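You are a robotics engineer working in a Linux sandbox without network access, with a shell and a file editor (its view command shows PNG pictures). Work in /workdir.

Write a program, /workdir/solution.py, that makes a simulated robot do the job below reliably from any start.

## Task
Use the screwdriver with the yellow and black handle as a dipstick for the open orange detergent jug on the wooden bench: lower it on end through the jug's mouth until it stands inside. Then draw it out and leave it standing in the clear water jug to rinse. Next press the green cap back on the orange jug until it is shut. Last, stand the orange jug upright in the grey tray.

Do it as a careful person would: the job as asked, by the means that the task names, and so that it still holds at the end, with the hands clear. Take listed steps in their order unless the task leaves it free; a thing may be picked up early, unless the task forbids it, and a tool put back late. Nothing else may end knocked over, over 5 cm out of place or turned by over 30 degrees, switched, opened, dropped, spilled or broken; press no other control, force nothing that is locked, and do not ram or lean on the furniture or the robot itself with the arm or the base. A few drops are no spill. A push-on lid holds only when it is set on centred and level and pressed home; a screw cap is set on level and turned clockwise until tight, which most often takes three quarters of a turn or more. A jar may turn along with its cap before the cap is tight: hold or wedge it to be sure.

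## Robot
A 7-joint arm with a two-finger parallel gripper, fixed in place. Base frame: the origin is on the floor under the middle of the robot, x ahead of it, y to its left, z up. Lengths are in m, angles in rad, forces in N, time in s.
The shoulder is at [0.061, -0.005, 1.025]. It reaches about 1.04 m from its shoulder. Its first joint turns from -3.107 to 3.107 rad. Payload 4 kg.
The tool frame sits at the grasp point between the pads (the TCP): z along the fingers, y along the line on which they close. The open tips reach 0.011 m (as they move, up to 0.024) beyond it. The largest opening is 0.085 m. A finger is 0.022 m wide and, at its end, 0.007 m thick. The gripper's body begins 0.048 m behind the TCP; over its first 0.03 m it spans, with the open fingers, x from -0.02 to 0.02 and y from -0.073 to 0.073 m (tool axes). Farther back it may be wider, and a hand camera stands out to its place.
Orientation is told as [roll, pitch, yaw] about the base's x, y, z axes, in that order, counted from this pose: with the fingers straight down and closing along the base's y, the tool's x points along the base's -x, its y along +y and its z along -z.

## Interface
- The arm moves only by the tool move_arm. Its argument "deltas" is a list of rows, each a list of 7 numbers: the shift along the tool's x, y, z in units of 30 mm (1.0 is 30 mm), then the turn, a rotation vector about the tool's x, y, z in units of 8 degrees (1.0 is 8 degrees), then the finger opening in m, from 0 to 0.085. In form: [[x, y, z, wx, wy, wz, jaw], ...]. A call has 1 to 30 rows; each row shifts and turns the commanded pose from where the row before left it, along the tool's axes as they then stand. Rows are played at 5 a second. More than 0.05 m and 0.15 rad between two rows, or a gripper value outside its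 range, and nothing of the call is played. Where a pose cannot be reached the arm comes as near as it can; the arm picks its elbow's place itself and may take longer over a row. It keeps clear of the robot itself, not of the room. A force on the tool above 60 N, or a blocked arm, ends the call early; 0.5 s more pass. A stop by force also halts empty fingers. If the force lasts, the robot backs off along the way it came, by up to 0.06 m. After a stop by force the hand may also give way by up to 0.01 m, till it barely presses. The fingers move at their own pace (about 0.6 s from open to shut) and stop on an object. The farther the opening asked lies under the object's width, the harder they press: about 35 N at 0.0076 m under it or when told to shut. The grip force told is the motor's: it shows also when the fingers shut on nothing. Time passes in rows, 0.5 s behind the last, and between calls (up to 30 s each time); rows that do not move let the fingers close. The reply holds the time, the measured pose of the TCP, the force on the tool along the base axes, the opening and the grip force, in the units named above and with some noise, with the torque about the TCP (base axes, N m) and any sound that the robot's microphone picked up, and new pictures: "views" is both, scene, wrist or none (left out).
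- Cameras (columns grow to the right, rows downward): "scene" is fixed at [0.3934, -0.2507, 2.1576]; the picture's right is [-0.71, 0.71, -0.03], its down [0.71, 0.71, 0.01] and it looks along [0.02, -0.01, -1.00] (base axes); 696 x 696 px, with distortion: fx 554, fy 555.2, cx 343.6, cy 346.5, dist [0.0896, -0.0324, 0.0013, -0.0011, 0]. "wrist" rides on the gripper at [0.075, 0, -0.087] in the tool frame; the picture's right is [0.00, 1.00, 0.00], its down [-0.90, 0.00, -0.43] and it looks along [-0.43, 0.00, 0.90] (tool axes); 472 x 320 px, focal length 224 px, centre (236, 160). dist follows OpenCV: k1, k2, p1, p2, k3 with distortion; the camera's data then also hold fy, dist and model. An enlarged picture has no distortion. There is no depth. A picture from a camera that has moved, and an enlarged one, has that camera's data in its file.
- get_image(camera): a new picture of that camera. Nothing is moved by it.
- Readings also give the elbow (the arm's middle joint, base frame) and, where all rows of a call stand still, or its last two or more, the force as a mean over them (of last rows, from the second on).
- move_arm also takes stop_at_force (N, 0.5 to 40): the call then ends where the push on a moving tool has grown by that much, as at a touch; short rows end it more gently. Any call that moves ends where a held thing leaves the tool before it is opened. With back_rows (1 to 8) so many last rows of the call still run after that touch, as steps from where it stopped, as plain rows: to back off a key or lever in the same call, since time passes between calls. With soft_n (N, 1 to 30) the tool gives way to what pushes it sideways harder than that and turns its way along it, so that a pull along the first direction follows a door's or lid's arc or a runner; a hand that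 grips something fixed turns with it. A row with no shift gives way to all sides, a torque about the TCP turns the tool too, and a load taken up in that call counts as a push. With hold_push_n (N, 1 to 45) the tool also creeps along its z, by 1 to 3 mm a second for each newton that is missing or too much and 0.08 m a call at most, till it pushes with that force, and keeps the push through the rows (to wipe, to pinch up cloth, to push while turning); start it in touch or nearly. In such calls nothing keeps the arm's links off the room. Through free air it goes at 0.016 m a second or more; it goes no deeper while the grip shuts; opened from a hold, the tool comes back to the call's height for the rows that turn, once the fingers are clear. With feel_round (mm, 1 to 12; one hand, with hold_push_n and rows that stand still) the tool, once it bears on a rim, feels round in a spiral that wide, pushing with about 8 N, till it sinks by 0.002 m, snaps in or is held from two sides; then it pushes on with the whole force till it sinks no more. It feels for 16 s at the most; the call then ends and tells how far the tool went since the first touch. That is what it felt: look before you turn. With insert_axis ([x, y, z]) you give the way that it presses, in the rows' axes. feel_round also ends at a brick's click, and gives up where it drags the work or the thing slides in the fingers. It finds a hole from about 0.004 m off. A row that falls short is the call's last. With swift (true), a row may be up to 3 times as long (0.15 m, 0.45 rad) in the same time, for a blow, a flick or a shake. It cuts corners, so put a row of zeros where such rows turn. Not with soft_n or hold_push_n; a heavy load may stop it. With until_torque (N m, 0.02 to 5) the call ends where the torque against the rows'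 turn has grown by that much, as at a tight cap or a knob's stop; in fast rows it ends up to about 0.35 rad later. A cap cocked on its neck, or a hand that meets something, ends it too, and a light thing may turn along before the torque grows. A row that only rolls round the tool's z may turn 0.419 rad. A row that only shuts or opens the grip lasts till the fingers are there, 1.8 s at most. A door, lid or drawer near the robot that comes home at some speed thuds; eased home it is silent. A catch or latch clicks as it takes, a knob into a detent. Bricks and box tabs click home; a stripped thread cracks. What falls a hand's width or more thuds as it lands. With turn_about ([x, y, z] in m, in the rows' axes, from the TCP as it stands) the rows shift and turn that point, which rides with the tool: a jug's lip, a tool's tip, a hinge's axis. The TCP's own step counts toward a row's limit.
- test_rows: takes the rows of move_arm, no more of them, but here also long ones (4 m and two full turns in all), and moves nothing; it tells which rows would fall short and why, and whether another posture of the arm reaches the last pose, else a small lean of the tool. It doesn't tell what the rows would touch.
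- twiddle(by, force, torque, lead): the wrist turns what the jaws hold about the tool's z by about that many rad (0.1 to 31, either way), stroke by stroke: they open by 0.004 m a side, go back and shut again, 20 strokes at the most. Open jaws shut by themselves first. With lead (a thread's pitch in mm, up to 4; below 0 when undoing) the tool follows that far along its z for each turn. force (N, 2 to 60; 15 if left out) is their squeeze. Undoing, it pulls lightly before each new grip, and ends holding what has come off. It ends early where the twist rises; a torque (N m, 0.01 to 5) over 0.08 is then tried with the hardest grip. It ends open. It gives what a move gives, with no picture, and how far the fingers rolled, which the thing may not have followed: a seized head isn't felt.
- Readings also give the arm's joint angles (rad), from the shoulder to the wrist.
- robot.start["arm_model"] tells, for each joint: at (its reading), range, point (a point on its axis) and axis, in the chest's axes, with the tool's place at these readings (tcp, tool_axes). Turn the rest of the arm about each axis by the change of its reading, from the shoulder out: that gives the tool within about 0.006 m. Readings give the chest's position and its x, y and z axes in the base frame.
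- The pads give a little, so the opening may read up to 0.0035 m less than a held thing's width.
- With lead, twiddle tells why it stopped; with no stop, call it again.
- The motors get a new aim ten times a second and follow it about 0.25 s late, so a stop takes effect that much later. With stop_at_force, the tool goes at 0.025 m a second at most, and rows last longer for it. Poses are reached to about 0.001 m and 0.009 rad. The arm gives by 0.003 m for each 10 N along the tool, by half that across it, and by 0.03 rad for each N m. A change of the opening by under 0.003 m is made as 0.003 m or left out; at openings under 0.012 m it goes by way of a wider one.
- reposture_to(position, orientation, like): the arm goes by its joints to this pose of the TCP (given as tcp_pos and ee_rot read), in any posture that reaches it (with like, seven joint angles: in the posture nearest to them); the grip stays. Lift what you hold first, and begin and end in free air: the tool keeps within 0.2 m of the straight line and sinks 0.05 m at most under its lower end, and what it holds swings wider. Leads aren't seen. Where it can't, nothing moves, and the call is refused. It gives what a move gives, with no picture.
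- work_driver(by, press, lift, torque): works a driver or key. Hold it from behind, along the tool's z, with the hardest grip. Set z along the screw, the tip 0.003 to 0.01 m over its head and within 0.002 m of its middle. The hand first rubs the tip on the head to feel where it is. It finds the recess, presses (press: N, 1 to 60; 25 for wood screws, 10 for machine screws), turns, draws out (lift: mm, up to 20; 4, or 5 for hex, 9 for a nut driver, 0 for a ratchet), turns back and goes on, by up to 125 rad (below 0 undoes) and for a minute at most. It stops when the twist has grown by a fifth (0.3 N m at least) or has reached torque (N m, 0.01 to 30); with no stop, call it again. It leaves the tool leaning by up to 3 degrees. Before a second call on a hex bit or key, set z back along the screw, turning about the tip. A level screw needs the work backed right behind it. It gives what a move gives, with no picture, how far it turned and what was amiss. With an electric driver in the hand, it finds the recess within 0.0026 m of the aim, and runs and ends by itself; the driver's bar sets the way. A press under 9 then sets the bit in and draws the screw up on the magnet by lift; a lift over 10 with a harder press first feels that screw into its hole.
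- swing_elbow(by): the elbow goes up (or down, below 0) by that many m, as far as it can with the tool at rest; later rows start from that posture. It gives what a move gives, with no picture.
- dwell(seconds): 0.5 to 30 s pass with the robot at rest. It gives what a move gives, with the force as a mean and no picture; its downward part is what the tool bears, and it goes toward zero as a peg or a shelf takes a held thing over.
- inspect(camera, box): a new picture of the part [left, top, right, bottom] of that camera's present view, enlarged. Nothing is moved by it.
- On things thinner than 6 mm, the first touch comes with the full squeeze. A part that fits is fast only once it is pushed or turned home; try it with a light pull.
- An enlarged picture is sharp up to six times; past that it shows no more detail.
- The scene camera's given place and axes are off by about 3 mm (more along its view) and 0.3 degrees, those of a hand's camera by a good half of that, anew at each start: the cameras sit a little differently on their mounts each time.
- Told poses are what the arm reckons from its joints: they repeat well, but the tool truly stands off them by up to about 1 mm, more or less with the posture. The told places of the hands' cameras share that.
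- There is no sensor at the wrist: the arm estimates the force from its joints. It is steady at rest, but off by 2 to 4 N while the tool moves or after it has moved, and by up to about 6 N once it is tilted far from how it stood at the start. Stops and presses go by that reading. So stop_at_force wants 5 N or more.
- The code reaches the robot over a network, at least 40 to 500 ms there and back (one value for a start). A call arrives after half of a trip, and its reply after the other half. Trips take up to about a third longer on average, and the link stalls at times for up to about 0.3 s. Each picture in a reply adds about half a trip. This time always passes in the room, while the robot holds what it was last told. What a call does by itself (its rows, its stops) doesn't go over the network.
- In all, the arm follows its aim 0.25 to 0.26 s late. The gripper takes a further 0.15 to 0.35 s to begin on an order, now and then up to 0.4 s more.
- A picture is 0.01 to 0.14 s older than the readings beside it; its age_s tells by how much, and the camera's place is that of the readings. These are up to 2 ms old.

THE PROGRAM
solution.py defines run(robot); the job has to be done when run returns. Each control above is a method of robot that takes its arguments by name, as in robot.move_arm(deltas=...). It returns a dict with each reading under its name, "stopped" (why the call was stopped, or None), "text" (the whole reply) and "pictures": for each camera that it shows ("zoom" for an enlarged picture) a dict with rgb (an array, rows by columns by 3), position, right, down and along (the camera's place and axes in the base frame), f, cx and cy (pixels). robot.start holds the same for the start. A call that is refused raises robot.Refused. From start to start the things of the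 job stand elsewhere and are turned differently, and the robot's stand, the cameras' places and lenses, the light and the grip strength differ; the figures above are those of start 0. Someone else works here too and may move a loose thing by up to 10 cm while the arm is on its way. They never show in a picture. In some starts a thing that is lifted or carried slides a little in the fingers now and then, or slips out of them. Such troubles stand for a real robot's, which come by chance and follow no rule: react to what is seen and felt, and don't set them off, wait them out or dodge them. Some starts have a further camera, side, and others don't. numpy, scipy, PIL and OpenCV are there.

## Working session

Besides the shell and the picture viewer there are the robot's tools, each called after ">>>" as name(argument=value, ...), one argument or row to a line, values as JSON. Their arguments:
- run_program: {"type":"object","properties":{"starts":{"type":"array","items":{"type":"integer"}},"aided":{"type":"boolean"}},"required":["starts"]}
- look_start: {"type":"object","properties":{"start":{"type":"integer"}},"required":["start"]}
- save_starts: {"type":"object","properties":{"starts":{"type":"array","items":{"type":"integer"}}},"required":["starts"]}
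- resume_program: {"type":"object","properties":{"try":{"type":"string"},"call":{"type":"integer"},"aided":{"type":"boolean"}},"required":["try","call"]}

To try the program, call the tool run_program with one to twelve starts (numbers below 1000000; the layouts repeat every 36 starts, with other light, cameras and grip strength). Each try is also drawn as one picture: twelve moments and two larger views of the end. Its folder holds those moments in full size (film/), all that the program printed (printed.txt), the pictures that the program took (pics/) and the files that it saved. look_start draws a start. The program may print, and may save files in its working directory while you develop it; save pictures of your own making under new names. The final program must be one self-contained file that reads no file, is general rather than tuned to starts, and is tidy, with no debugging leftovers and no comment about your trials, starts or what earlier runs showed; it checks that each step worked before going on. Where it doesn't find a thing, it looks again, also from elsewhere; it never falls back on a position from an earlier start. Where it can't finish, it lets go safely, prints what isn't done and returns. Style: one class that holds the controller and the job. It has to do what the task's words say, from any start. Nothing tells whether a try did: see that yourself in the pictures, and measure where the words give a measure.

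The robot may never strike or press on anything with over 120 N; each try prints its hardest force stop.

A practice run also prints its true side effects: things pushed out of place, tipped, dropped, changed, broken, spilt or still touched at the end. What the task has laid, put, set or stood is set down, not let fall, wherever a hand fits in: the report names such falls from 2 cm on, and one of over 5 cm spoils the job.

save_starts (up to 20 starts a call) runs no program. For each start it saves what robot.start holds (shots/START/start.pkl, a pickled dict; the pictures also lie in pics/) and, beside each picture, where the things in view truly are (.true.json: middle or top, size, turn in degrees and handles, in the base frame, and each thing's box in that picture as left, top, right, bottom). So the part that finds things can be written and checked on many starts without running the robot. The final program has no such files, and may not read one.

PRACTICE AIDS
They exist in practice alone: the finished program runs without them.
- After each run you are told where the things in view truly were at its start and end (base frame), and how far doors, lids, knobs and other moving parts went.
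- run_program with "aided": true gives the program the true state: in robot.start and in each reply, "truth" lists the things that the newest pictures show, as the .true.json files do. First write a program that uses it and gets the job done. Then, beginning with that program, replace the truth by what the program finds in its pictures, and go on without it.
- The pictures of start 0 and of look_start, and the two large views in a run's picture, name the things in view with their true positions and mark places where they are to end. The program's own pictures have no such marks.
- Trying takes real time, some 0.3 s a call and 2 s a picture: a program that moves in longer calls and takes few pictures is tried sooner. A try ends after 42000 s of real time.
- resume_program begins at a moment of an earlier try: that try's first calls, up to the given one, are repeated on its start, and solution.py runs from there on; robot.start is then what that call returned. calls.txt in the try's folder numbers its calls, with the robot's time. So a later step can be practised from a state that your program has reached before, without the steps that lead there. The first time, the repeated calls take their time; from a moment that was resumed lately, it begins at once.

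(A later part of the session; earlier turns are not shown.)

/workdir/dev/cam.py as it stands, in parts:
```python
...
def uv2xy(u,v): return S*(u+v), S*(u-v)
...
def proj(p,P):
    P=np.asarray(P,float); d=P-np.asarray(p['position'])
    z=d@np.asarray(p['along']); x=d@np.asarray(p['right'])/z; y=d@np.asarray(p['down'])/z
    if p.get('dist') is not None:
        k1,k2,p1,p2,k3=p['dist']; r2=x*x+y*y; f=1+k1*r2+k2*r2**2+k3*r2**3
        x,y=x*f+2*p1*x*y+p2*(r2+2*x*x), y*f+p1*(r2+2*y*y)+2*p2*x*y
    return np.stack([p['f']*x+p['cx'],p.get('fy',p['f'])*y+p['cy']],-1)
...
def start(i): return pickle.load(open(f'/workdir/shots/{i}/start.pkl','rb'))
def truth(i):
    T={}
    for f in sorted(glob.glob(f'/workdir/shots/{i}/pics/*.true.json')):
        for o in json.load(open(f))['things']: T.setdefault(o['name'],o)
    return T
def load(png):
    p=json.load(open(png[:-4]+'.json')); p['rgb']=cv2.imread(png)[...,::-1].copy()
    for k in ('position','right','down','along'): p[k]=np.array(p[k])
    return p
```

View /workdir/viz/r.jpg

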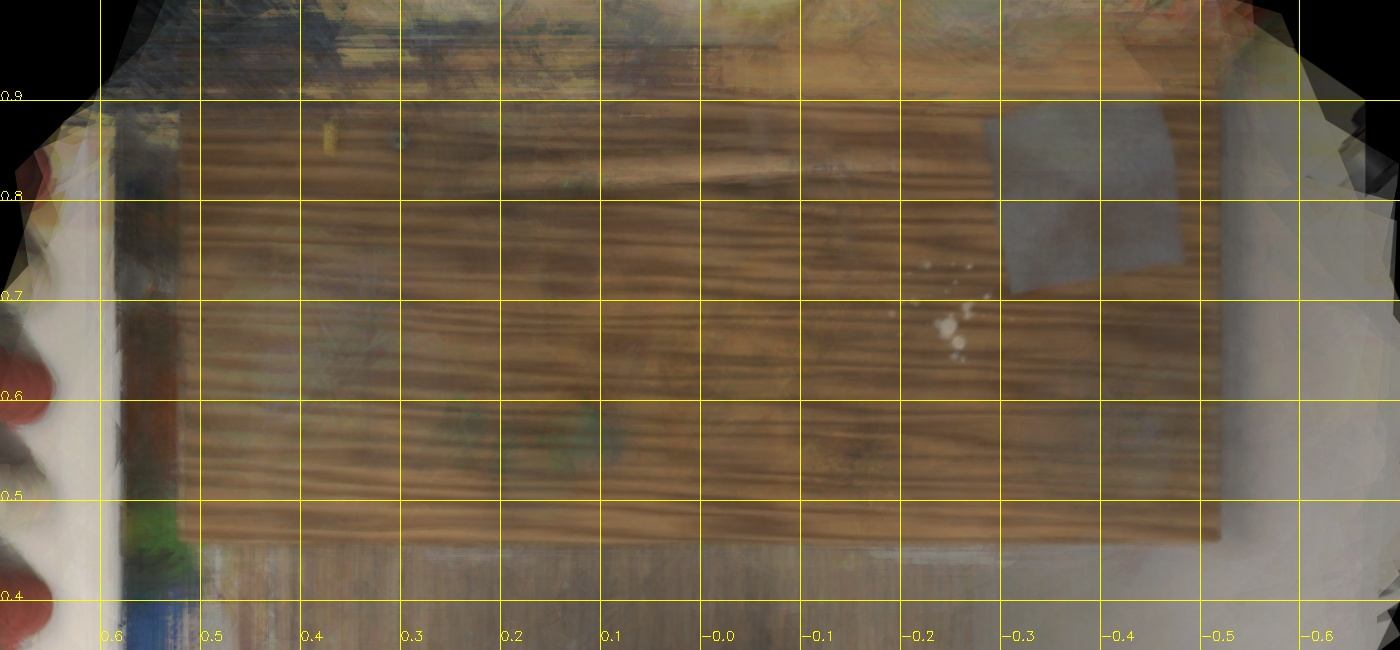

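```bash
cd /workdir/dev; cat > r3.py <<'E'
from cam import *
import itertools
off=json.load(open('off.json'))
B={'bench':(-.52,.52,.457,.955,.85,.88),'cab':(.02,.50,.825,.955,1.05,1.335),'shelf':(-.48,-.02,.855,.955,1.03,1.045),'bott':(-.47,-.04,.87,.955,1.045,1.22),
'top':(-.5,.5,.70,.955,1.73,1.75),'wall':(-.551,-.55,-.3,.955,0,1.6),'rack':(.58,.581,-.3,.955,0,1.6)}
ims=[]
for i,c in [(17,'scene'),(26,'scene'),(24,'scene'),(4,'scene'),(19,'scene'),(27,'scene')]:
    p=start(i)['pictures'][c]; im=p['rgb'][...,::-1].copy(); du,dv=off[str(i)]
    for n,b in B.items():
        C=list(itertools.product(b[0:2],b[2:4],b[4:6]))
        for a,d in itertools.combinations(C,2):
            if sum(x!=y for x,y in zip(a,d))==1:
                t=np.linspace(0,1,40)[:,None]; L=np.array(a)*(1-t)+np.array(d)*t
                x,y=uv2xy(L[:,0]+du,L[:,1]+dv); P=np.c_[x,y,L[:,2]]
                dd=P-p['position']; ok=dd@p['along']>.68*np.linalg.norm(dd,axis=1)
                if ok.sum()>1: cv2.polylines(im,[proj(p,P[ok]).astype(np.int32)],False,(0,255,0) if n not in('top','wall','rack') else (0,0,255),1)
    ims.append(im)
cv2.imwrite('../viz/r.jpg',np.vstack([np.hstack(ims[r*3:r*3+3]) for r in range(2)]))
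E
python3 r3.py
```

```text
(no output)
```

View /workdir/viz/r.jpg

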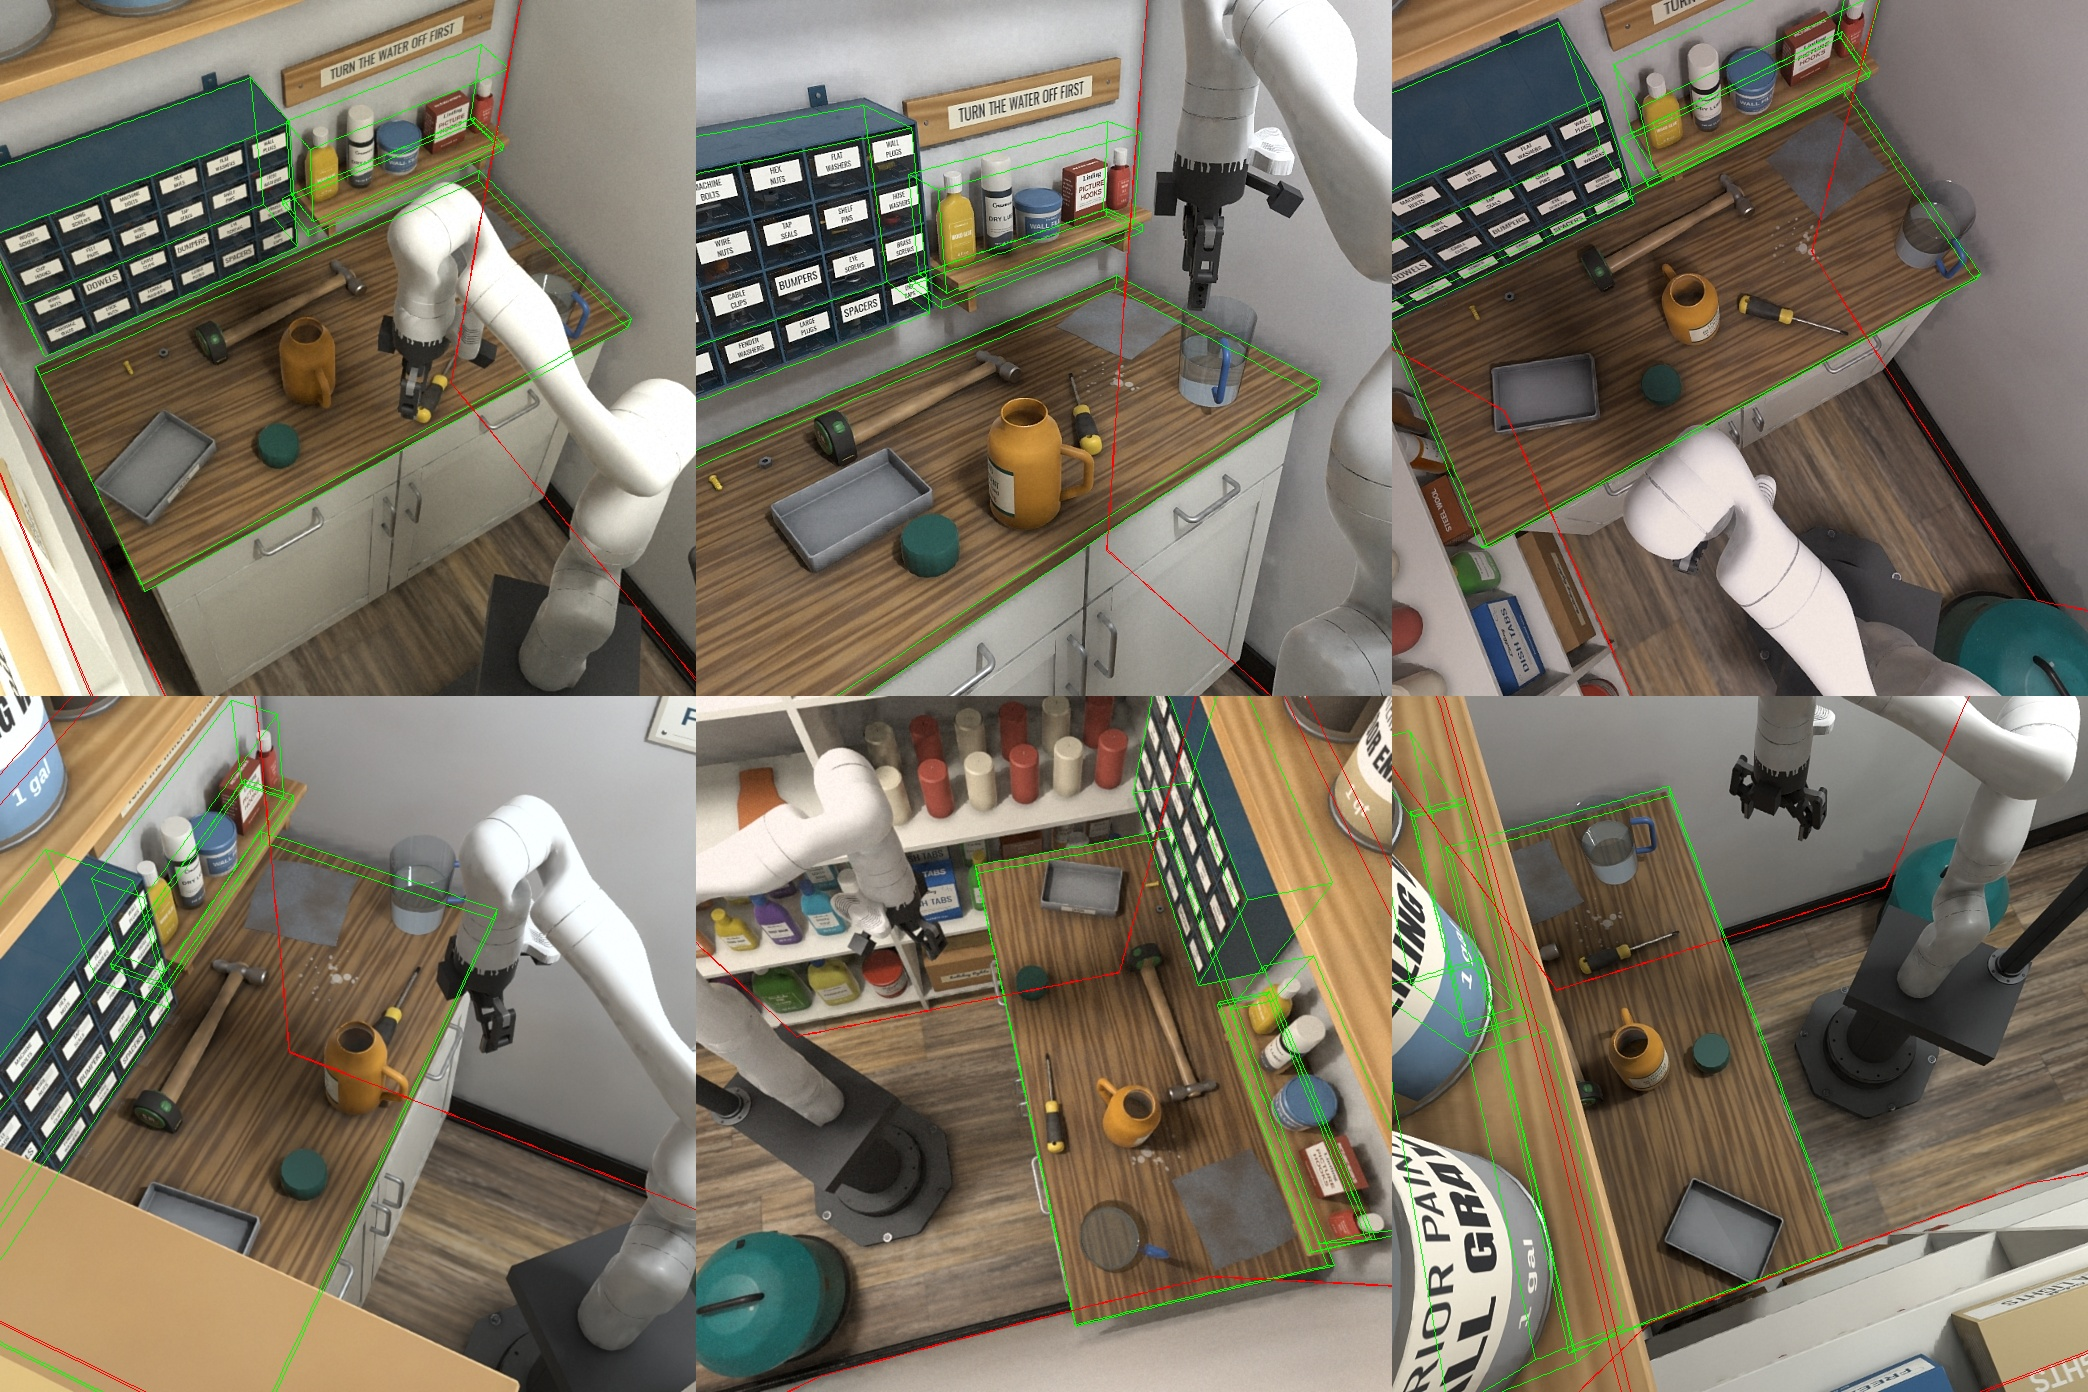

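```bash
cd /workdir/dev; cat > r4.py <<'E'
from cam import *
from scipy.spatial.transform import Rotation as Rot
cands=[]
for i in range(36):
    s=start(i); R=Rot.from_euler('xyz',s['ee_rot']).as_matrix()@np.diag([-1,1,-1.]); t=np.array(s['tcp_pos'])
    for c in('scene','side'):
        p=s['pictures'].get(c)
        if p is None: continue
        d=(p['position']-(t+R@[0,0,-.12]))@R; n=np.linalg.norm(d); d/=n
        q=proj(p,np.array([t+R@[0,0,.02],t+R@[0,0,-.22]])); h,w=p['rgb'].shape[:2]
        if (q>20).all() and (q[:,0]<w-20).all() and (q[:,1]<h-20).all(): cands.append((abs(d[1]),abs(d[0]),i,c,p,R,t,n))
ims=[]
for ax,k in((0,3),(1,1)):
    for a in sorted(cands,key=lambda a:-a[ax])[:k]:
        _,_,i,c,p,R,t,n=a; print(ax,a[:4],n)
        X,Z=np.meshgrid(np.arange(-.13,.13,.0006),np.arange(-.38,.04,.0006))
        L=np.stack([X,0*X,Z] if ax==0 else [0*X,X,Z],-1)
        q=proj(p,L@R.T+t).astype(np.float32); im=cv2.remap(p['rgb'],q[...,0],q[...,1],cv2.INTER_CUBIC)[...,::-1].copy()
        im=(255*(im/255.)**.6).astype(np.uint8)
        for u in np.arange(-.1,.11,.05):
            x=int((u+.13)/.0006); cv2.line(im,(x,0),(x,999),(0,255,255),1); cv2.putText(im,'%.2f'%u,(x,690),0,.4,(0,0,255))
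        for v in np.arange(-.35,.01,.05):
            y=int((v+.38)/.0006); cv2.line(im,(0,y),(1999,y),(0,255,255),1); cv2.putText(im,'%.2f'%v,(0,y),0,.4,(0,0,255))
        ims.append(im)
cv2.imwrite('../viz/r.jpg',np.hstack(ims))
E
python3 r4.py
```

```text
0 (np.float64(0.9297685873296864), np.float64(0.11852849284662667), 26, 'scene') 0.823430701395084
0 (np.float64(0.774911482581267), np.float64(0.08541982923453201), 29, 'scene') 1.1875795090573067
0 (np.float64(0.7512043621944068), np.float64(0.27067272572923323), 20, 'side') 0.9584550026779908
1 (np.float64(0.024110805114179557), np.float64(0.699960387101679), 6, 'scene') 0.7728471150983052
```

View /workdir/viz/r.jpg

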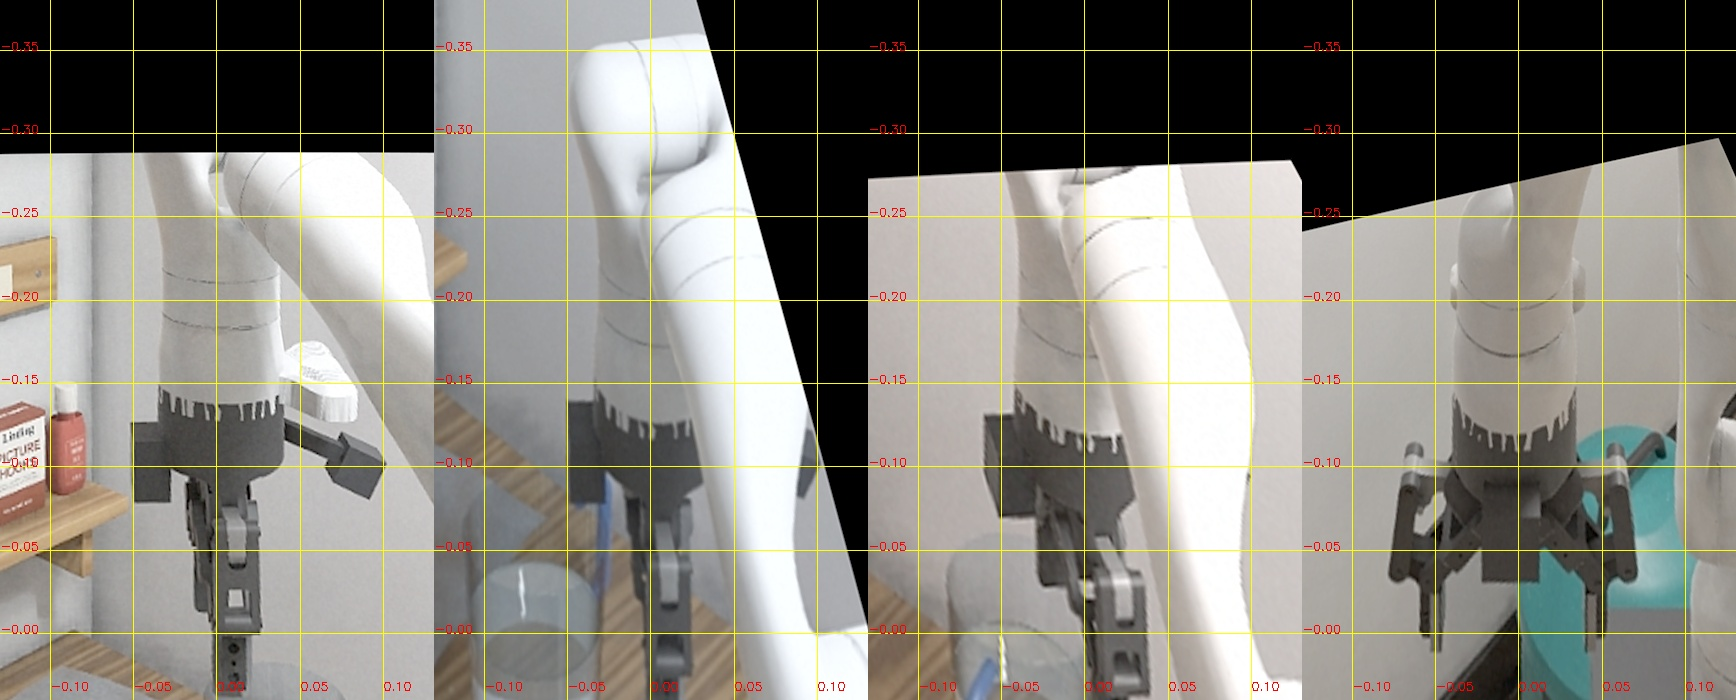

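```bash
cd /workdir; cat > dev/lib.py <<'E'
import numpy as np, pickle
from scipy.spatial.transform import Rotation as Rot
S=np.sqrt(.5); R0=np.diag([-1,1,-1.])
def pose(r): return np.array(r['tcp_pos']), Rot.from_euler('xyz',r['ee_rot']).as_matrix()@R0
def ori(az,tilt=0):
    # az: heading of the tool's x (camera side); tilt>0 pitches z toward that heading
    return Rot.from_euler('z',az+np.pi).as_matrix()@R0@Rot.from_euler('y',tilt).as_matrix()
class A:
    def __init__(s,robot): s.r=robot; s.last=robot.start; s.jaw=.085; s.T={}; s.note(robot.start)
    def note(s,r):
        s.last=r
        t=r.get('truth') or []
        if isinstance(t,dict): t=t.get('things',[])
        for o in t: s.T[o['name']]=o
        return r
    def rows(s,p,R,step=.03,turn=.12,jaw=None):
        p0,Ra=pose(s.last); w=Rot.from_matrix(Ra.T@R).as_rotvec()
        n=int(max(1,np.ceil(np.linalg.norm(p-p0)/step),np.ceil(np.linalg.norm(w)/turn))); out=[]
        if jaw is not None: s.jaw=jaw
        for i in range(n):
            Ri=Ra@Rot.from_rotvec(w*i/n).as_matrix()
            out.append([*(Ri.T@(p-p0)/n/.03),*(w/n/np.radians(8)),s.jaw])
        return [[float(x) for x in r] for r in out]
    def go(s,p,R=None,views='none',step=.03,turn=.12,jaw=None,**k):
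        p=np.array(p,float)
        if R is None: R=pose(s.last)[1]
        rows=s.rows(p,R,step,turn,jaw)
        while rows:
            r=s.note(s.r.move_arm(deltas=rows[:30],views=views if len(rows)<=30 else 'none',**k)); rows=rows[30:]
            if r['stopped']: break
        q,Q=pose(r)
        print('go t=%.1f'%r['time_s'],q.round(4),'err',((q-p)*1000).round(1),np.degrees(Rot.from_matrix(Q.T@R).magnitude()).round(2),'F',r['ft_force'],'w',r['grip_width'],r['grasp_force'],'q',r['joint angles'],r['stopped'],r.get('sound',''))
        return r
    def grip(s,jaw,n=1,views='none'):
        s.jaw=jaw; r=s.note(s.r.move_arm(deltas=[[0]*6+[jaw]]*n,views=views)); print('grip',r['time_s'],r['grip_width'],r['grasp_force'],r['ft_force'],r['tcp_pos']); return r
    def look(s,c='wrist'): return s.note(s.r.get_image(camera=c))
    def aim(s,target,R,dist):
        d=R@np.array([-.43,0,.903]); return np.array(target)-d*dist-R@np.array([.075,0,-.087])
E
cat > solution.py <<'E'
import sys; sys.path.insert(0,'/workdir/dev')
from lib import *
def run(robot):
    a=A(robot); print(robot.start.get('truth'))
    az=-np.pi/4
    r=a.go([.32,-.25,1.236],ori(az-1.6))
    r=a.go([.36,-.36,1.236],ori(az,.35),views='both'); print(r['text']); print(r.keys())
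    r=a.go([.36,-.36,1.236],ori(az,.35))
    r=a.look(); print(r['text'])
    jug=np.array([.555,-.378,.98])
    R=ori(az,.45); a.go(a.aim(jug,R,.28),R,views='wrist')
    r=robot.inspect(camera='wrist',box=[156,80,316,240]); print(r['text'],{k:(v.shape if k=='rgb' else v) for k,v in r['pictures']['zoom'].items()})
    R=ori(az+.5,1.3); a.go([.45,-.37,1.15],R); a.go(a.aim(jug,R,.22),R,views='both')
    a.go([.42,-.33,1.2],ori(az,.45))
    R=ori(az,.0); a.go([.573,-.205,1.1],R,views='wrist'); a.go([.573,-.205,.97],R,views='wrist'); a.go([.573,-.205,.905],R,views='wrist')
    a.grip(0.0,views='wrist'); print(robot.dwell(seconds=1)['text'])
    a.go([.573,-.205,1.11],R,views='wrist'); print(robot.dwell(seconds=1)['text'])
    a.go([.573,-.205,.905],R,step=.02); a.grip(.085); a.go([.573,-.205,1.15],R)
    a.go([.313,-.471,1.15],R,views='wrist'); a.go([.313,-.471,1.0],R,views='wrist'); a.go([.313,-.471,1.15],R)
    a.go([.133,-.58,1.15],R,views='wrist')
    a.go([.15,-.50,1.15],ori(-1.7,.9),views='wrist')
E

```

```text
(no output)
```

>>> run_program(
  starts=[0],
  aided=true,
)

```text
start 0: the program crashed; ended at 8 s after 4 calls; force stops 0; side effects: none; picture: runs/003_start0/film.png
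truly, at the start (base frame, m): flat screwdriver middle [0.313, -0.471, 0.895], turned 82.0 degrees; detergent jug middle [0.555, -0.378, 0.962], turned 146.0 degrees; water jug middle [0.133, -0.602, 0.955], turned -110.0 degrees; odds and ends tray middle [0.788, -0.132, 0.895], turned 145.0 degrees; detergent jug cap middle [0.573, -0.205, 0.899], turned 135.0 degrees
truly, at the end (base frame, m): flat screwdriver middle [0.313, -0.471, 0.895], turned 82.0 degrees; detergent jug middle [0.555, -0.378, 0.962], turned 146.0 degrees; water jug middle [0.133, -0.602, 0.955], turned -110.0 degrees; odds and ends tray middle [0.788, -0.132, 0.895], turned 145.0 degrees; hose washer middle [0.634, -0.549, 1.211], turned -139.0 degrees; wall plug middle [0.632, -0.551, 1.284], turned -127.0 degrees; flat washer middle [0.686, -0.496, 1.28], turned -144.0 degrees; hose washers drawer middle [0.652, -0.568, 1.224], slid to 0.0 (shut 0.0, open 0.105); wall plugs drawer middle [0.652, -0.568, 1.294], slid to -0.0 (shut 0.0, open 0.105); brass screws drawer middle [0.652, -0.568, 1.154], slid to 0.0 (shut 0.0, open 0.105); shelf pins drawer middle [0.707, -0.513, 1.224], slid to 0.0 (shut 0.0, open 0.105); flat washers drawer middle [0.707, -0.513, 1.294], slid to 0.0 (shut 0.0, open 0.105); eye screws drawer middle [0.707, -0.513, 1.154], slid to 0.0 (shut 0.0, open 0.105); end caps drawer middle [0.652, -0.568, 1.084], slid to 0.0 (shut 0.0, open 0.105); hex nut middle [0.745, -0.437, 1.283], turned -142.0 degrees; wood glue bottle middle [0.572, -0.687, 1.151], turned -137.0 degrees
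truly, parts that move: hose washers drawer slides from 0 (shut) to 105 (open) mm: 0 at the start, 0 to 0 on the way, 0 at the end; wall plugs drawer slides from 0 (shut) to 105 (open) mm: -0 at the start, -0 to -0 on the way, -0 at the end; brass screws drawer slides from 0 (shut) to 105 (open) mm: 0 at the start, 0 to 0 on the way, 0 at the end; shelf pins drawer slides from 0 (shut) to 105 (open) mm: 0 at the start, 0 to 0 on the way, 0 at the end; flat washers drawer slides from 0 (shut) to 105 (open) mm: 0 at the start, 0 to 0 on the way, 0 at the end; eye screws drawer slides from 0 (shut) to 105 (open) mm: 0 at the start, 0 to 0 on the way, 0 at the end; end caps drawer slides from 0 (shut) to 105 (open) mm: 0 at the start, 0 to 0 on the way, 0 at the end
[0.555, -0.378, 0.962], 'size': [0.144, 0.096, 0.165], 'yaw': 146.0, 'tilt': 0, 'foot_top_z': [0.88, 1.045]}, {'name': 'water jug', 'centre': [0.133, -0.602, 0.955], 'size': [0.159, 0.113, 0.15], 'yaw': -110.0, 'tilt': 0, 'foot_top_z': [0.88, 1.03]}, {'name': 'odds and ends tray', 'centre': [0.788, -0.132, 0.895], 'size': [0.18, 0.12, 0.03], 'yaw': 145.0, 'tilt': 0, 'foot_top_z': [0.88, 0.91]}, {'name': 'detergent jug cap', 'centre': [0.573, -0.205, 0.899], 'size': [0.073, 0.072, 0.038], 'yaw': 135.0, 'tilt': 0, 'foot_top_z': [0.88, 0.918]}]
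go t=2.2 [ 0.32   -0.2506  1.2358] err [ 0.  -0.6 -0.2] 0.26 F [-1.3, 0.4, 0.7] w 0.0852 0.1 q [-0.234, 0.164, 0.709, 1.098, -0.117, 1.915, -1.489] None 
go t=6.0 [ 0.3605 -0.3596  1.2364] err [0.5 0.4 0.4] 0.26 F [0.3, 0.1, 1.5] w 0.0852 0.1 q [-0.463, 0.147, 0.557, 1.164, -0.148, 1.508, 0.201] None 
time_s: 6.0
tcp_pos: [0.3605, -0.3596, 1.2364]
ee_rot: [0.004, 0.349, 2.36]
ft_force: [0.3, 0.1, 1.5]
moment: [0.0, -0.06, -0.05]
grip_width: 0.0852
grasp_force: 0.1
joint angles: [-0.463, 0.147, 0.557, 1.164, -0.148, 1.508, 0.201]
elbow: [0.1151, -0.0349, 1.441]
joints allow a turn about the tool's z of: [3.316, -2.793]
chest position: [-0.0, -0.0001, 1.0249]
chest axes: [[1.0, 0.0, 0.0], [0.0, 1.0, 0.0], [0.0, 0.0, 1.0]]
dict_keys(['stopped', 'text', 'time_s', 'tcp_pos', 'ee_rot', 'ft_force', 'moment', 'grip_width', 'grasp_force', 'joint angles', 'elbow', "joints allow a turn about the tool's z of", 'chest position', 'chest axes', 'truth', 'pictures'])
go t=7.4 [ 0.3596 -0.3598  1.2365] err [-0.4  0.2  0.5] 0.22 F [-0.2, 0.9, 2.1] w 0.0852 0.1 q [-0.464, 0.147, 0.557, 1.166, -0.148, 1.508, 0.202] None 
taken
Traceback (most recent call last):
  File "solution.py", line 11, in run
    R=ori(az,.45); a.go(a.aim(jug,R,.28),R,views='wrist')
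                   ~~~~^^^^^^^^^^^^^^^^^^^^^^^^^^^^^^^^^^
  File "/workdir/dev/lib.py", line 27, in go
    rows=s.rows(p,R,step,turn,jaw)
  File "/workdir/dev/lib.py", line 17, in rows
    p0,Ra=pose(s.last); w=Rot.from_matrix(Ra.T@R).as_rotvec()
          ~~~~^^^^^^^^
  File "/workdir/dev/lib.py", line 4, in pose
    def pose(r): return np.array(r['tcp_pos']), Rot.from_euler('xyz',r['ee_rot']).as_matrix()@R0
                                 ~^^^^^^^^^^^
KeyError: 'tcp_pos'
```

```bash
cd /workdir; sed -i "s/^        s.last=r$/        if 'tcp_pos' in r: s.last=r/" dev/lib.py; sed -i "s/; print(robot.start.get('truth'))//; s/; print(r\['text'\]); print(r.keys())//" solution.py; ls runs/*
```

```text
calls.txt
film
film.png
pics
printed.txt
solution.py
```

>>> run_program(
  starts=[0],
  aided=true,
)

```text
start 0: the program ran to its end; ended at 57 s after 24 calls; force stops 0; side effects: none; picture: runs/004_start0/film.png
truly, at the start (base frame, m): flat screwdriver middle [0.313, -0.471, 0.895], turned 82.0 degrees; detergent jug middle [0.555, -0.378, 0.962], turned 146.0 degrees; water jug middle [0.133, -0.602, 0.955], turned -110.0 degrees; odds and ends tray middle [0.788, -0.132, 0.895], turned 145.0 degrees; detergent jug cap middle [0.573, -0.205, 0.899], turned 135.0 degrees
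truly, at the end (base frame, m): flat screwdriver middle [0.313, -0.471, 0.895], turned 82.0 degrees; detergent jug middle [0.555, -0.378, 0.962], turned 146.0 degrees; water jug middle [0.133, -0.602, 0.955], turned -110.0 degrees; odds and ends tray middle [0.788, -0.132, 0.895], turned 145.0 degrees; wall filler tub middle [0.452, -0.809, 1.111], turned -136.0 degrees; sandpaper drawer middle [0.267, -0.621, 0.75], slid to 0.0 (shut 0.0, open 0.32); dry lube can middle [0.513, -0.741, 1.156], turned -144.0 degrees; picture hooks box middle [0.375, -0.884, 1.126], turned -134.0 degrees
truly, parts that move: hose washers drawer slides from 0 (shut) to 105 (open) mm: 0 at the start, 0 to 0 on the way, 0 at the end; wall plugs drawer slides from 0 (shut) to 105 (open) mm: -0 at the start, -0 to -0 on the way, -0 at the end; brass screws drawer slides from 0 (shut) to 105 (open) mm: 0 at the start, 0 to 0 on the way, 0 at the end; shelf pins drawer slides from 0 (shut) to 105 (open) mm: 0 at the start, 0 to 0 on the way, 0 at the end; flat washers drawer slides from 0 (shut) to 105 (open) mm: 0 at the start, 0 to 0 on the way, 0 at the end; eye screws drawer slides from 0 (shut) to 105 (open) mm: 0 at the start, 0 to 0 on the way, 0 at the end; end caps drawer slides from 0 (shut) to 105 (open) mm: 0 at the start, 0 to 0 on the way, 0 at the end; spacers drawer slides from 0 (shut) to 105 (open) mm: -0 at the start, -0 to -0 on the way, -0 at the end
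84, -0.082, 1.702, -0.356] None 
go t=25.7 [ 0.5731 -0.2053  0.97  ] err [ 0.1 -0.3  0. ] 0.23 F [-0.3, 1.3, 0.7] w 0.0852 0.0 q [-0.328, 0.632, 0.106, 1.213, -0.068, 1.297, -0.351] None 
go t=27.4 [ 0.5729 -0.2055  0.9056] err [-0.1 -0.5  0.6] 0.23 F [-0.2, 1.3, 0.6] w 0.0852 0.1 q [-0.328, 0.688, 0.103, 1.326, -0.077, 1.129, -0.344] None 
grip 29.5 0.072 34.8 [1.0, 0.4, 1.9] [0.5727, -0.2056, 0.9059]
time_s: 31.5
tcp_pos: [0.5727, -0.2055, 0.9059]
ee_rot: [-0.002, 0.002, 2.356]
ft_force: [1.2, 0.2, 2.2]
mean force: [1.23, 0.27, 2.1]
moment: [-0.01, -0.07, 0.07]
grip_width: 0.072
grasp_force: 34.8
joint angles: [-0.326, 0.688, 0.105, 1.326, -0.075, 1.129, -0.346]
elbow: [0.3121, -0.091, 1.3501]
chest position: [-0.0, -0.0001, 1.0249]
chest axes: [[1.0, 0.0, 0.0], [0.0, 1.0, 0.0], [0.0, 0.0, 1.0]]
go t=33.7 [ 0.5737 -0.2052  1.1103] err [ 0.7 -0.2  0.3] 0.26 F [0.7, 0.3, -0.4] w 0.072 34.6 q [-0.332, 0.618, 0.126, 0.787, -0.073, 1.744, -0.365] None 
time_s: 35.7
tcp_pos: [0.5739, -0.2051, 1.1099]
ee_rot: [0.002, -0.004, 2.356]
ft_force: [0.2, 0.6, 0.2]
mean force: [0.11, 0.61, 0.14]
moment: [-0.13, -0.12, 0.09]
grip_width: 0.072
grasp_force: 34.8
joint angles: [-0.332, 0.618, 0.126, 0.789, -0.073, 1.742, -0.365]
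elbow: [0.2888, -0.0851, 1.3669]
chest position: [-0.0, -0.0001, 1.0249]
chest axes: [[1.0, 0.0, 0.0], [0.0, 1.0, 0.0], [0.0, 0.0, 1.0]]
go t=38.7 [ 0.5734 -0.2046  0.9059] err [0.4 0.4 0.9] 0.23 F [0.0, 0.0, 4.6] w 0.0715 35.1 q [-0.319, 0.693, 0.115, 1.318, -0.082, 1.14, -0.342] None 
grip 40.6 0.0852 0.0 [0.7, 0.6, 0.3] [0.5734, -0.2046, 0.9057]
go t=43.2 [ 0.5719 -0.204   1.1487] err [-1.1  1.  -1.3] 0.16 F [0.8, 1.1, -1.3] w 0.0852 0.1 q [-0.335, 0.637, 0.138, 0.627, -0.086, 1.878, -0.367] None 
go t=46.6 [ 0.3125 -0.4708  1.149 ] err [-0.5  0.2 -1. ] 0.17 F [1.1, 0.0, 0.2] w 0.0852 0.0 q [-1.004, 0.581, 0.199, 0.73, -0.115, 1.84, 0.356] None 
go t=48.7 [ 0.3131 -0.4714  1.0007] err [ 0.1 -0.4  0.7] 0.33 F [0.1, -0.1, 1.2] w 0.0852 0.1 q [-0.97, 0.569, 0.194, 1.227, -0.103, 1.349, 0.372] None 
go t=50.8 [ 0.3125 -0.4712  1.1506] err [-0.5 -0.2  0.6] 0.12 F [0.7, -0.3, 0.3] w 0.0852 0.0 q [-1.0, 0.579, 0.206, 0.728, -0.117, 1.841, 0.358] None 
go t=53.2 [ 0.1332 -0.5801  1.1486] err [ 0.2 -0.1 -1.4] 0.12 F [0.3, 0.9, 1.5] w 0.0852 0.1 q [-1.431, 0.81, 0.115, 0.284, -0.096, 2.049, 0.681] None 
go t=57.0 [ 0.1503 -0.5001  1.1506] err [ 0.3 -0.1  0.6] 0.38 F [1.2, -0.3, 2.3] w 0.0852 0.0 q [-1.014, -0.028, 0.12, 1.929, 0.845, 0.599, -1.115] None
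```

```bash
cd /workdir; cat > dev/sheet.py <<'E'
import cv2,sys,glob,numpy as np,os
# usage: sheet.py cols width files...
cols=int(sys.argv[1]); W=int(sys.argv[2]); fs=sys.argv[3:]
ims=[]
for f in fs:
    im=cv2.imread(f); s=W/im.shape[1]; im=cv2.resize(im,None,fx=s,fy=s,interpolation=cv2.INTER_AREA if s<1 else cv2.INTER_CUBIC)
    cv2.putText(im,f.split('/')[-3][:12]+' '+os.path.basename(f)[:-4] if f.count('/')>=2 else f,(4,14),0,.45,(0,255,255),1); ims.append(im[:,:W])
rows=[]
for r in range(0,len(ims),cols):
    g=ims[r:r+cols]; H=max(i.shape[0] for i in g); row=np.zeros((H,W*cols,3),np.uint8)
    for k,i in enumerate(g): row[:i.shape[0],k*W:k*W+i.shape[1]]=i
    rows.append(row)
cv2.imwrite('/workdir/viz/s.jpg',np.vstack(rows),[1,88])
E
ls runs/004_start0/pics/*.png; sed -n 1,12p runs/004_start0/printed.txt | cut -c1-400; python3 dev/sheet.py 3 600 $(ls runs/004_start0/pics/*.png | grep -v scene | grep -v 000_)
```

```text
runs/004_start0/pics/000_scene.png
runs/004_start0/pics/000_wrist.png
runs/004_start0/pics/002_scene.png
runs/004_start0/pics/002_wrist.png
runs/004_start0/pics/004_wrist.png
runs/004_start0/pics/005_wrist.png
runs/004_start0/pics/006_zoom.png
runs/004_start0/pics/009_scene.png
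runs/004_start0/pics/009_wrist.png
runs/004_start0/pics/011_wrist.png
runs/004_start0/pics/013_wrist.png
runs/004_start0/pics/014_wrist.png
runs/004_start0/pics/015_wrist.png
runs/004_start0/pics/018_wrist.png
runs/004_start0/pics/025_wrist.png
runs/004_start0/pics/026_wrist.png
runs/004_start0/pics/029_wrist.png
runs/004_start0/pics/030_wrist.png
go t=2.2 [ 0.32   -0.2506  1.2358] err [ 0.  -0.6 -0.2] 0.26 F [-1.3, 0.4, 0.7] w 0.0852 0.1 q [-0.234, 0.164, 0.709, 1.098, -0.117, 1.915, -1.489] None 
go t=6.0 [ 0.3605 -0.3596  1.2364] err [0.5 0.4 0.4] 0.26 F [0.3, 0.1, 1.5] w 0.0852 0.1 q [-0.463, 0.147, 0.557, 1.164, -0.148, 1.508, 0.201] None 
go t=7.4 [ 0.3596 -0.3598  1.2365] err [-0.4  0.2  0.5] 0.22 F [-0.2, 0.9, 2.1] w 0.0852 0.1 q [-0.464, 0.147, 0.557, 1.166, -0.148, 1.508, 0.202] None 
taken
go t=10.1 [ 0.5341 -0.3556  1.1498] err [1.2 0.3 0.7] 0.37 F [-0.8, -1.2, 1.5] w 0.0852 0.2 q [-0.3, 0.365, 0.483, 1.204, -0.15, 1.161, -0.045] None 
2.00 times; it has an f, cx and cy of its own {'position': array([ 0.5529, -0.3773,  1.2604]), 'right': array([-0.7108, -0.7033, -0.0065]), 'down': array([-0.7033,  0.7109, -0.0068]), 'along': array([ 9.4e-03, -2.0e-04, -1.0e+00]), 'f': 448.9, 'cx': 236.0, 'cy': 160.0, 'age_s': 0.04, 'rgb': (320, 472, 3)}
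go t=14.7 [ 0.4489 -0.3702  1.1493] err [-1.1 -0.2 -0.7] 0.34 F [-1.4, 0.5, 0.0] w 0.0852 0.1 q [-0.878, 0.168, 0.407, 2.142, -1.794, 1.012, 2.257] None 
go t=16.5 [ 0.4569 -0.3497  1.0279] err [ 0.1 -0.5 -0.9] 0.3 F [-0.8, -0.3, 1.2] w 0.0852 0.0 q [-0.916, 0.449, 0.342, 2.358, -2.105, 1.222, 2.751] None 
go t=21.0 [ 0.419  -0.3303  1.2011] err [-1.  -0.3  1.1] 0.42 F [0.4, -2.1, 1.1] w 0.0852 0.0 q [-0.527, 0.093, 0.237, 1.367, -0.012, 1.234, -0.031] None 
go t=23.7 [ 0.5733 -0.204   1.0986] err [ 0.3  1.  -1.4] 0.35 F [0.0, 0.5, 0.8] w 0.0852 0.1 q [-0.318, 0.611, 0.148, 0.84, -0.082, 1.702, -0.356] None 
go t=25.7 [ 0.5731 -0.2053  0.97  ] err [ 0.1 -0.3  0. ] 0.23 F [-0.3, 1.3, 0.7] w 0.0852 0.0 q [-0.328, 0.632, 0.106, 1.213, -0.068, 1.297, -0.351] None 
go t=27.4 [ 0.5729 -0.2055  0.9056] err [-0.1 -0.5  0.6] 0.23 F [-0.2, 1.3, 0.6] w 0.0852 0.1 q [-0.328, 0.688, 0.103, 1.326, -0.077, 1.129, -0.344] None 
```

View /workdir/viz/s.jpg

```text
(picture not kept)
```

```bash
cd /workdir/dev; cat > r5.py <<'E'
from cam import *
def plane(p,o,ex,ey,X,Y,res,g=.01):
    a,b=np.meshgrid(np.arange(X[0],X[1],res),np.arange(Y[1],Y[0],-res))
    q=proj(p,np.array(o)+a[...,None]*np.array(ex)+b[...,None]*np.array(ey)).astype(np.float32)
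    im=cv2.remap(p['rgb'],q[...,0],q[...,1],cv2.INTER_CUBIC)[...,::-1].copy(); ov=im.copy()
    for u in np.arange(np.ceil(X[0]/g)*g,X[1],g):
        x=int(round((u-X[0])/res)); cv2.line(ov,(x,0),(x,9999),(255,0,0),1)
        if round(u/g)%2==0: cv2.putText(im,'%d'%round(u*1000),(x-8,im.shape[0]-4),0,.35,(255,255,255))
    for v in np.arange(np.ceil(Y[0]/g)*g,Y[1],g):
        y=int(round((Y[1]-v)/res)); cv2.line(ov,(0,y),(9999,y),(255,0,0),1)
        if round(v/g)%2==0: cv2.putText(im,'%d'%round(v*1000),(0,y+4),0,.35,(255,255,255))
    return cv2.addWeighted(im,.75,ov,.25,0)
def axis(o,k): a=np.radians(o['yaw']); d=np.array([np.cos(a),np.sin(a),0]); return np.array([*o['centre'][:2],.88])-k*d,d
if __name__=='__main__':
    T=truth(0); o,d=axis(T['detergent jug'],.024); L=lambda n:load(f'../runs/004_start0/pics/{n}.png')
    p=L('009_wrist'); n=o-p['position']; e=np.array([n[1],-n[0],0]); e/=np.linalg.norm(e)
    a=plane(p,o,e,[0,0,1],(-.07,.07),(-.01,.18),.0003)
    b=plane(L('011_wrist'),o,d,[0,0,1],(0,.11),(-.01,.18),.0003)
    w,wd=axis(T['water jug'],.023)
    o2,d2=axis(truth(31)['water jug'],.023)
    c=plane(start(31)['pictures']['scene'],o2,d2,[0,0,1],(-.07,.12),(-.01,.18),.0003)
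    s=T['flat screwdriver']; so,sd=axis(s,0); so[2]=.8955
    f=plane(L('026_wrist'),so,sd,[-sd[1],sd[0],0],(-.12,.12),(-.03,.03),.0003)
    g=plane(L('006_zoom'),o+[0,0,.165],d,[-d[1],d[0],0],(-.05,.05),(-.045,.045),.0003)
    h=plane(L('013_wrist'),[.573,-.205,.918],[1,0,0],[0,1,0],(-.05,.05),(-.045,.045),.0003)
    top=np.hstack([a,b,c]); bot=np.zeros((300,top.shape[1],3),np.uint8); bot[:f.shape[0],:800]=f[:,:800]; bot[:300,800:1133]=g[:300,:333]; bot[:300,1133:1466]=h[:300,:333]
    cv2.imwrite('../viz/r.jpg',np.vstack([top,bot]))
E
python3 r5.py
```

```text
(no output)
```

View /workdir/viz/r.jpg

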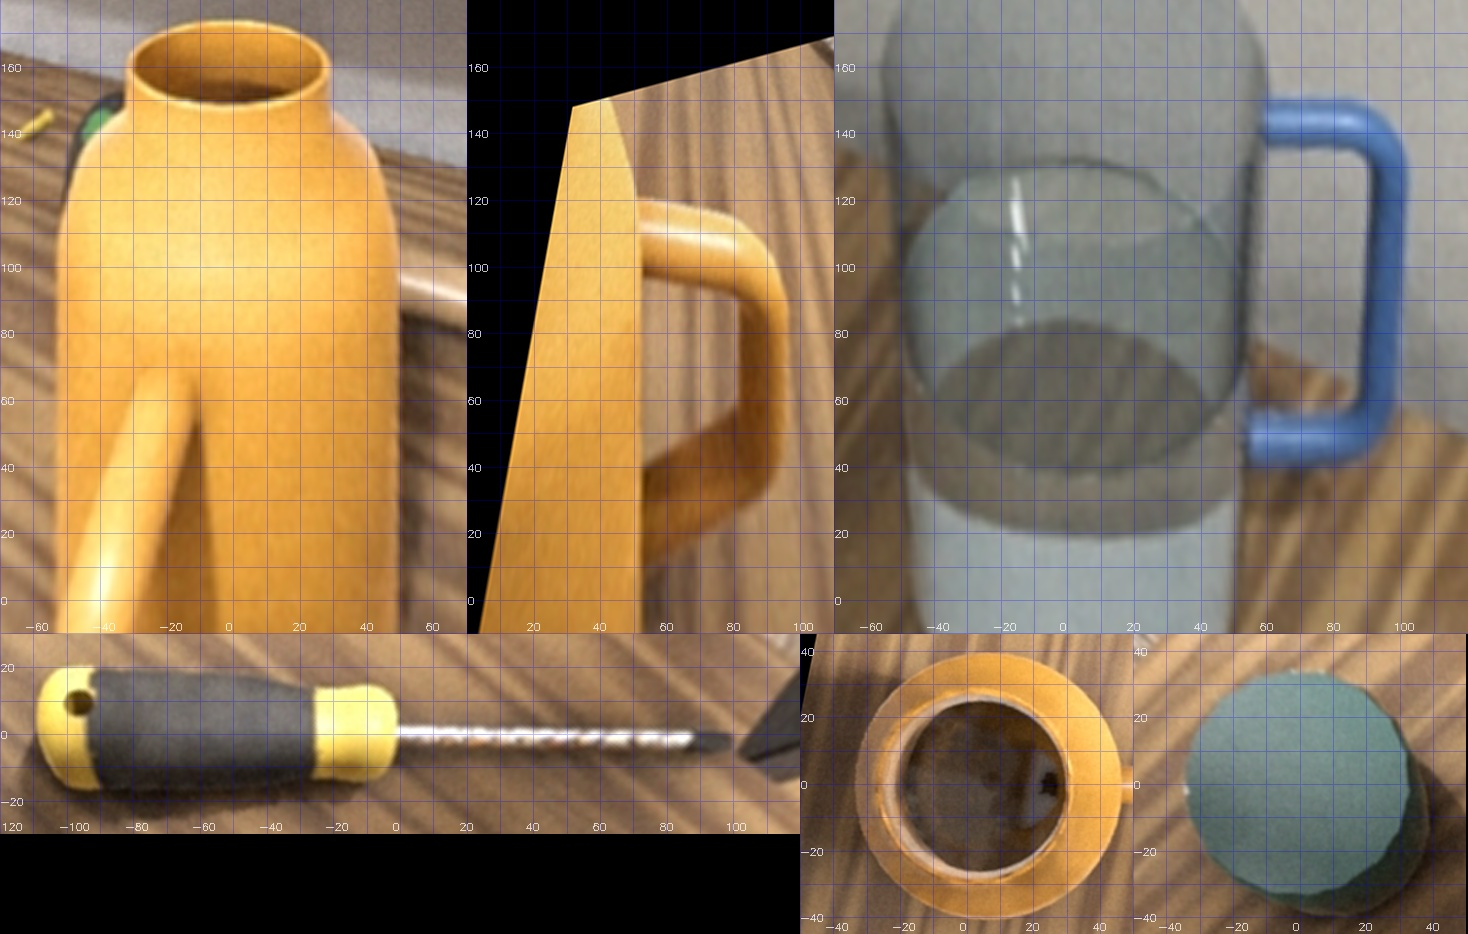

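```bash
cd /workdir; sed -i "s/,r\['stopped'\],r.get('sound',''))/,r['stopped'],[l for l in r['text'].split('\\\\n') if not l.split(':')[0] in ('time_s','tcp_pos','ee_rot','ft_force','moment','grip_width','grasp_force','joint angles','elbow','chest position','chest axes',\"joints allow a turn about the tool's z of\")])/" dev/lib.py
cat >> dev/lib.py <<'E'
def show(a,*ns):
    for n in ns: o=a.T[n]; print('   ',n,o['centre'],o['yaw'],o['tilt'],o['foot_top_z'])
def wait(a,t=1):
    r=a.note(a.r.dwell(seconds=t)); print('dwell',r['tcp_pos'],r['mean force'],r['moment'],r['grip_width'],r.get('sound')); return r
E
cat > solution.py <<'E'
import sys; sys.path.insert(0,'/workdir/dev')
from lib import *
def run(robot):
    a=A(robot); az=-.62
    a.go([.32,-.25,1.236],ori(az-1.7)); a.go([.36,-.3,1.2],ori(az,.35))
    R=ori(az,.5); c=np.array([.573,-.205,.906]); j=np.array([.5749,-.3914,0])
    a.go(c+[0,0,.2],R); a.go(c+[0,0,.06],R,views='wrist'); a.go(c,R,step=.015); a.go(c,R); a.grip(0,views='wrist'); show(a,'detergent jug cap')
    a.go(c+[0,0,.2],R); a.go(j+[0,0,1.10],R,views='wrist'); a.go(j+[0,0,1.08],R,views='wrist'); show(a,'detergent jug cap','detergent jug'); wait(a)
    for z in np.arange(1.074,1.03,-.002):
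        r=a.go(j+[0,0,z],R)
        if r['ft_force'][2]>45: break
    a.look(); show(a,'detergent jug cap','detergent jug')
    p=pose(a.last)[0]
    a.go(p+[0,0,.008],R); wait(a)
    a.grip(.085); a.go(p+[0,0,.06],R,views='wrist'); show(a,'detergent jug cap','detergent jug')
    a.go([.42,-.30,1.10],ori(az,1.0),views='wrist')
    a.go(p+[0,0,.06],R); a.go(p+[0,0,.008],R,step=.015); a.grip(0); wait(a)
    for k in range(1,7): a.go(p+[0,0,.008+.002*k],R,views='wrist'); show(a,'detergent jug cap','detergent jug')
    wait(a)
    a.go(p+[0,0,.008],R,step=.005); a.grip(.085); a.go(p+[0,0,.06],R,views='wrist')
E

```

```text
(no output)
```

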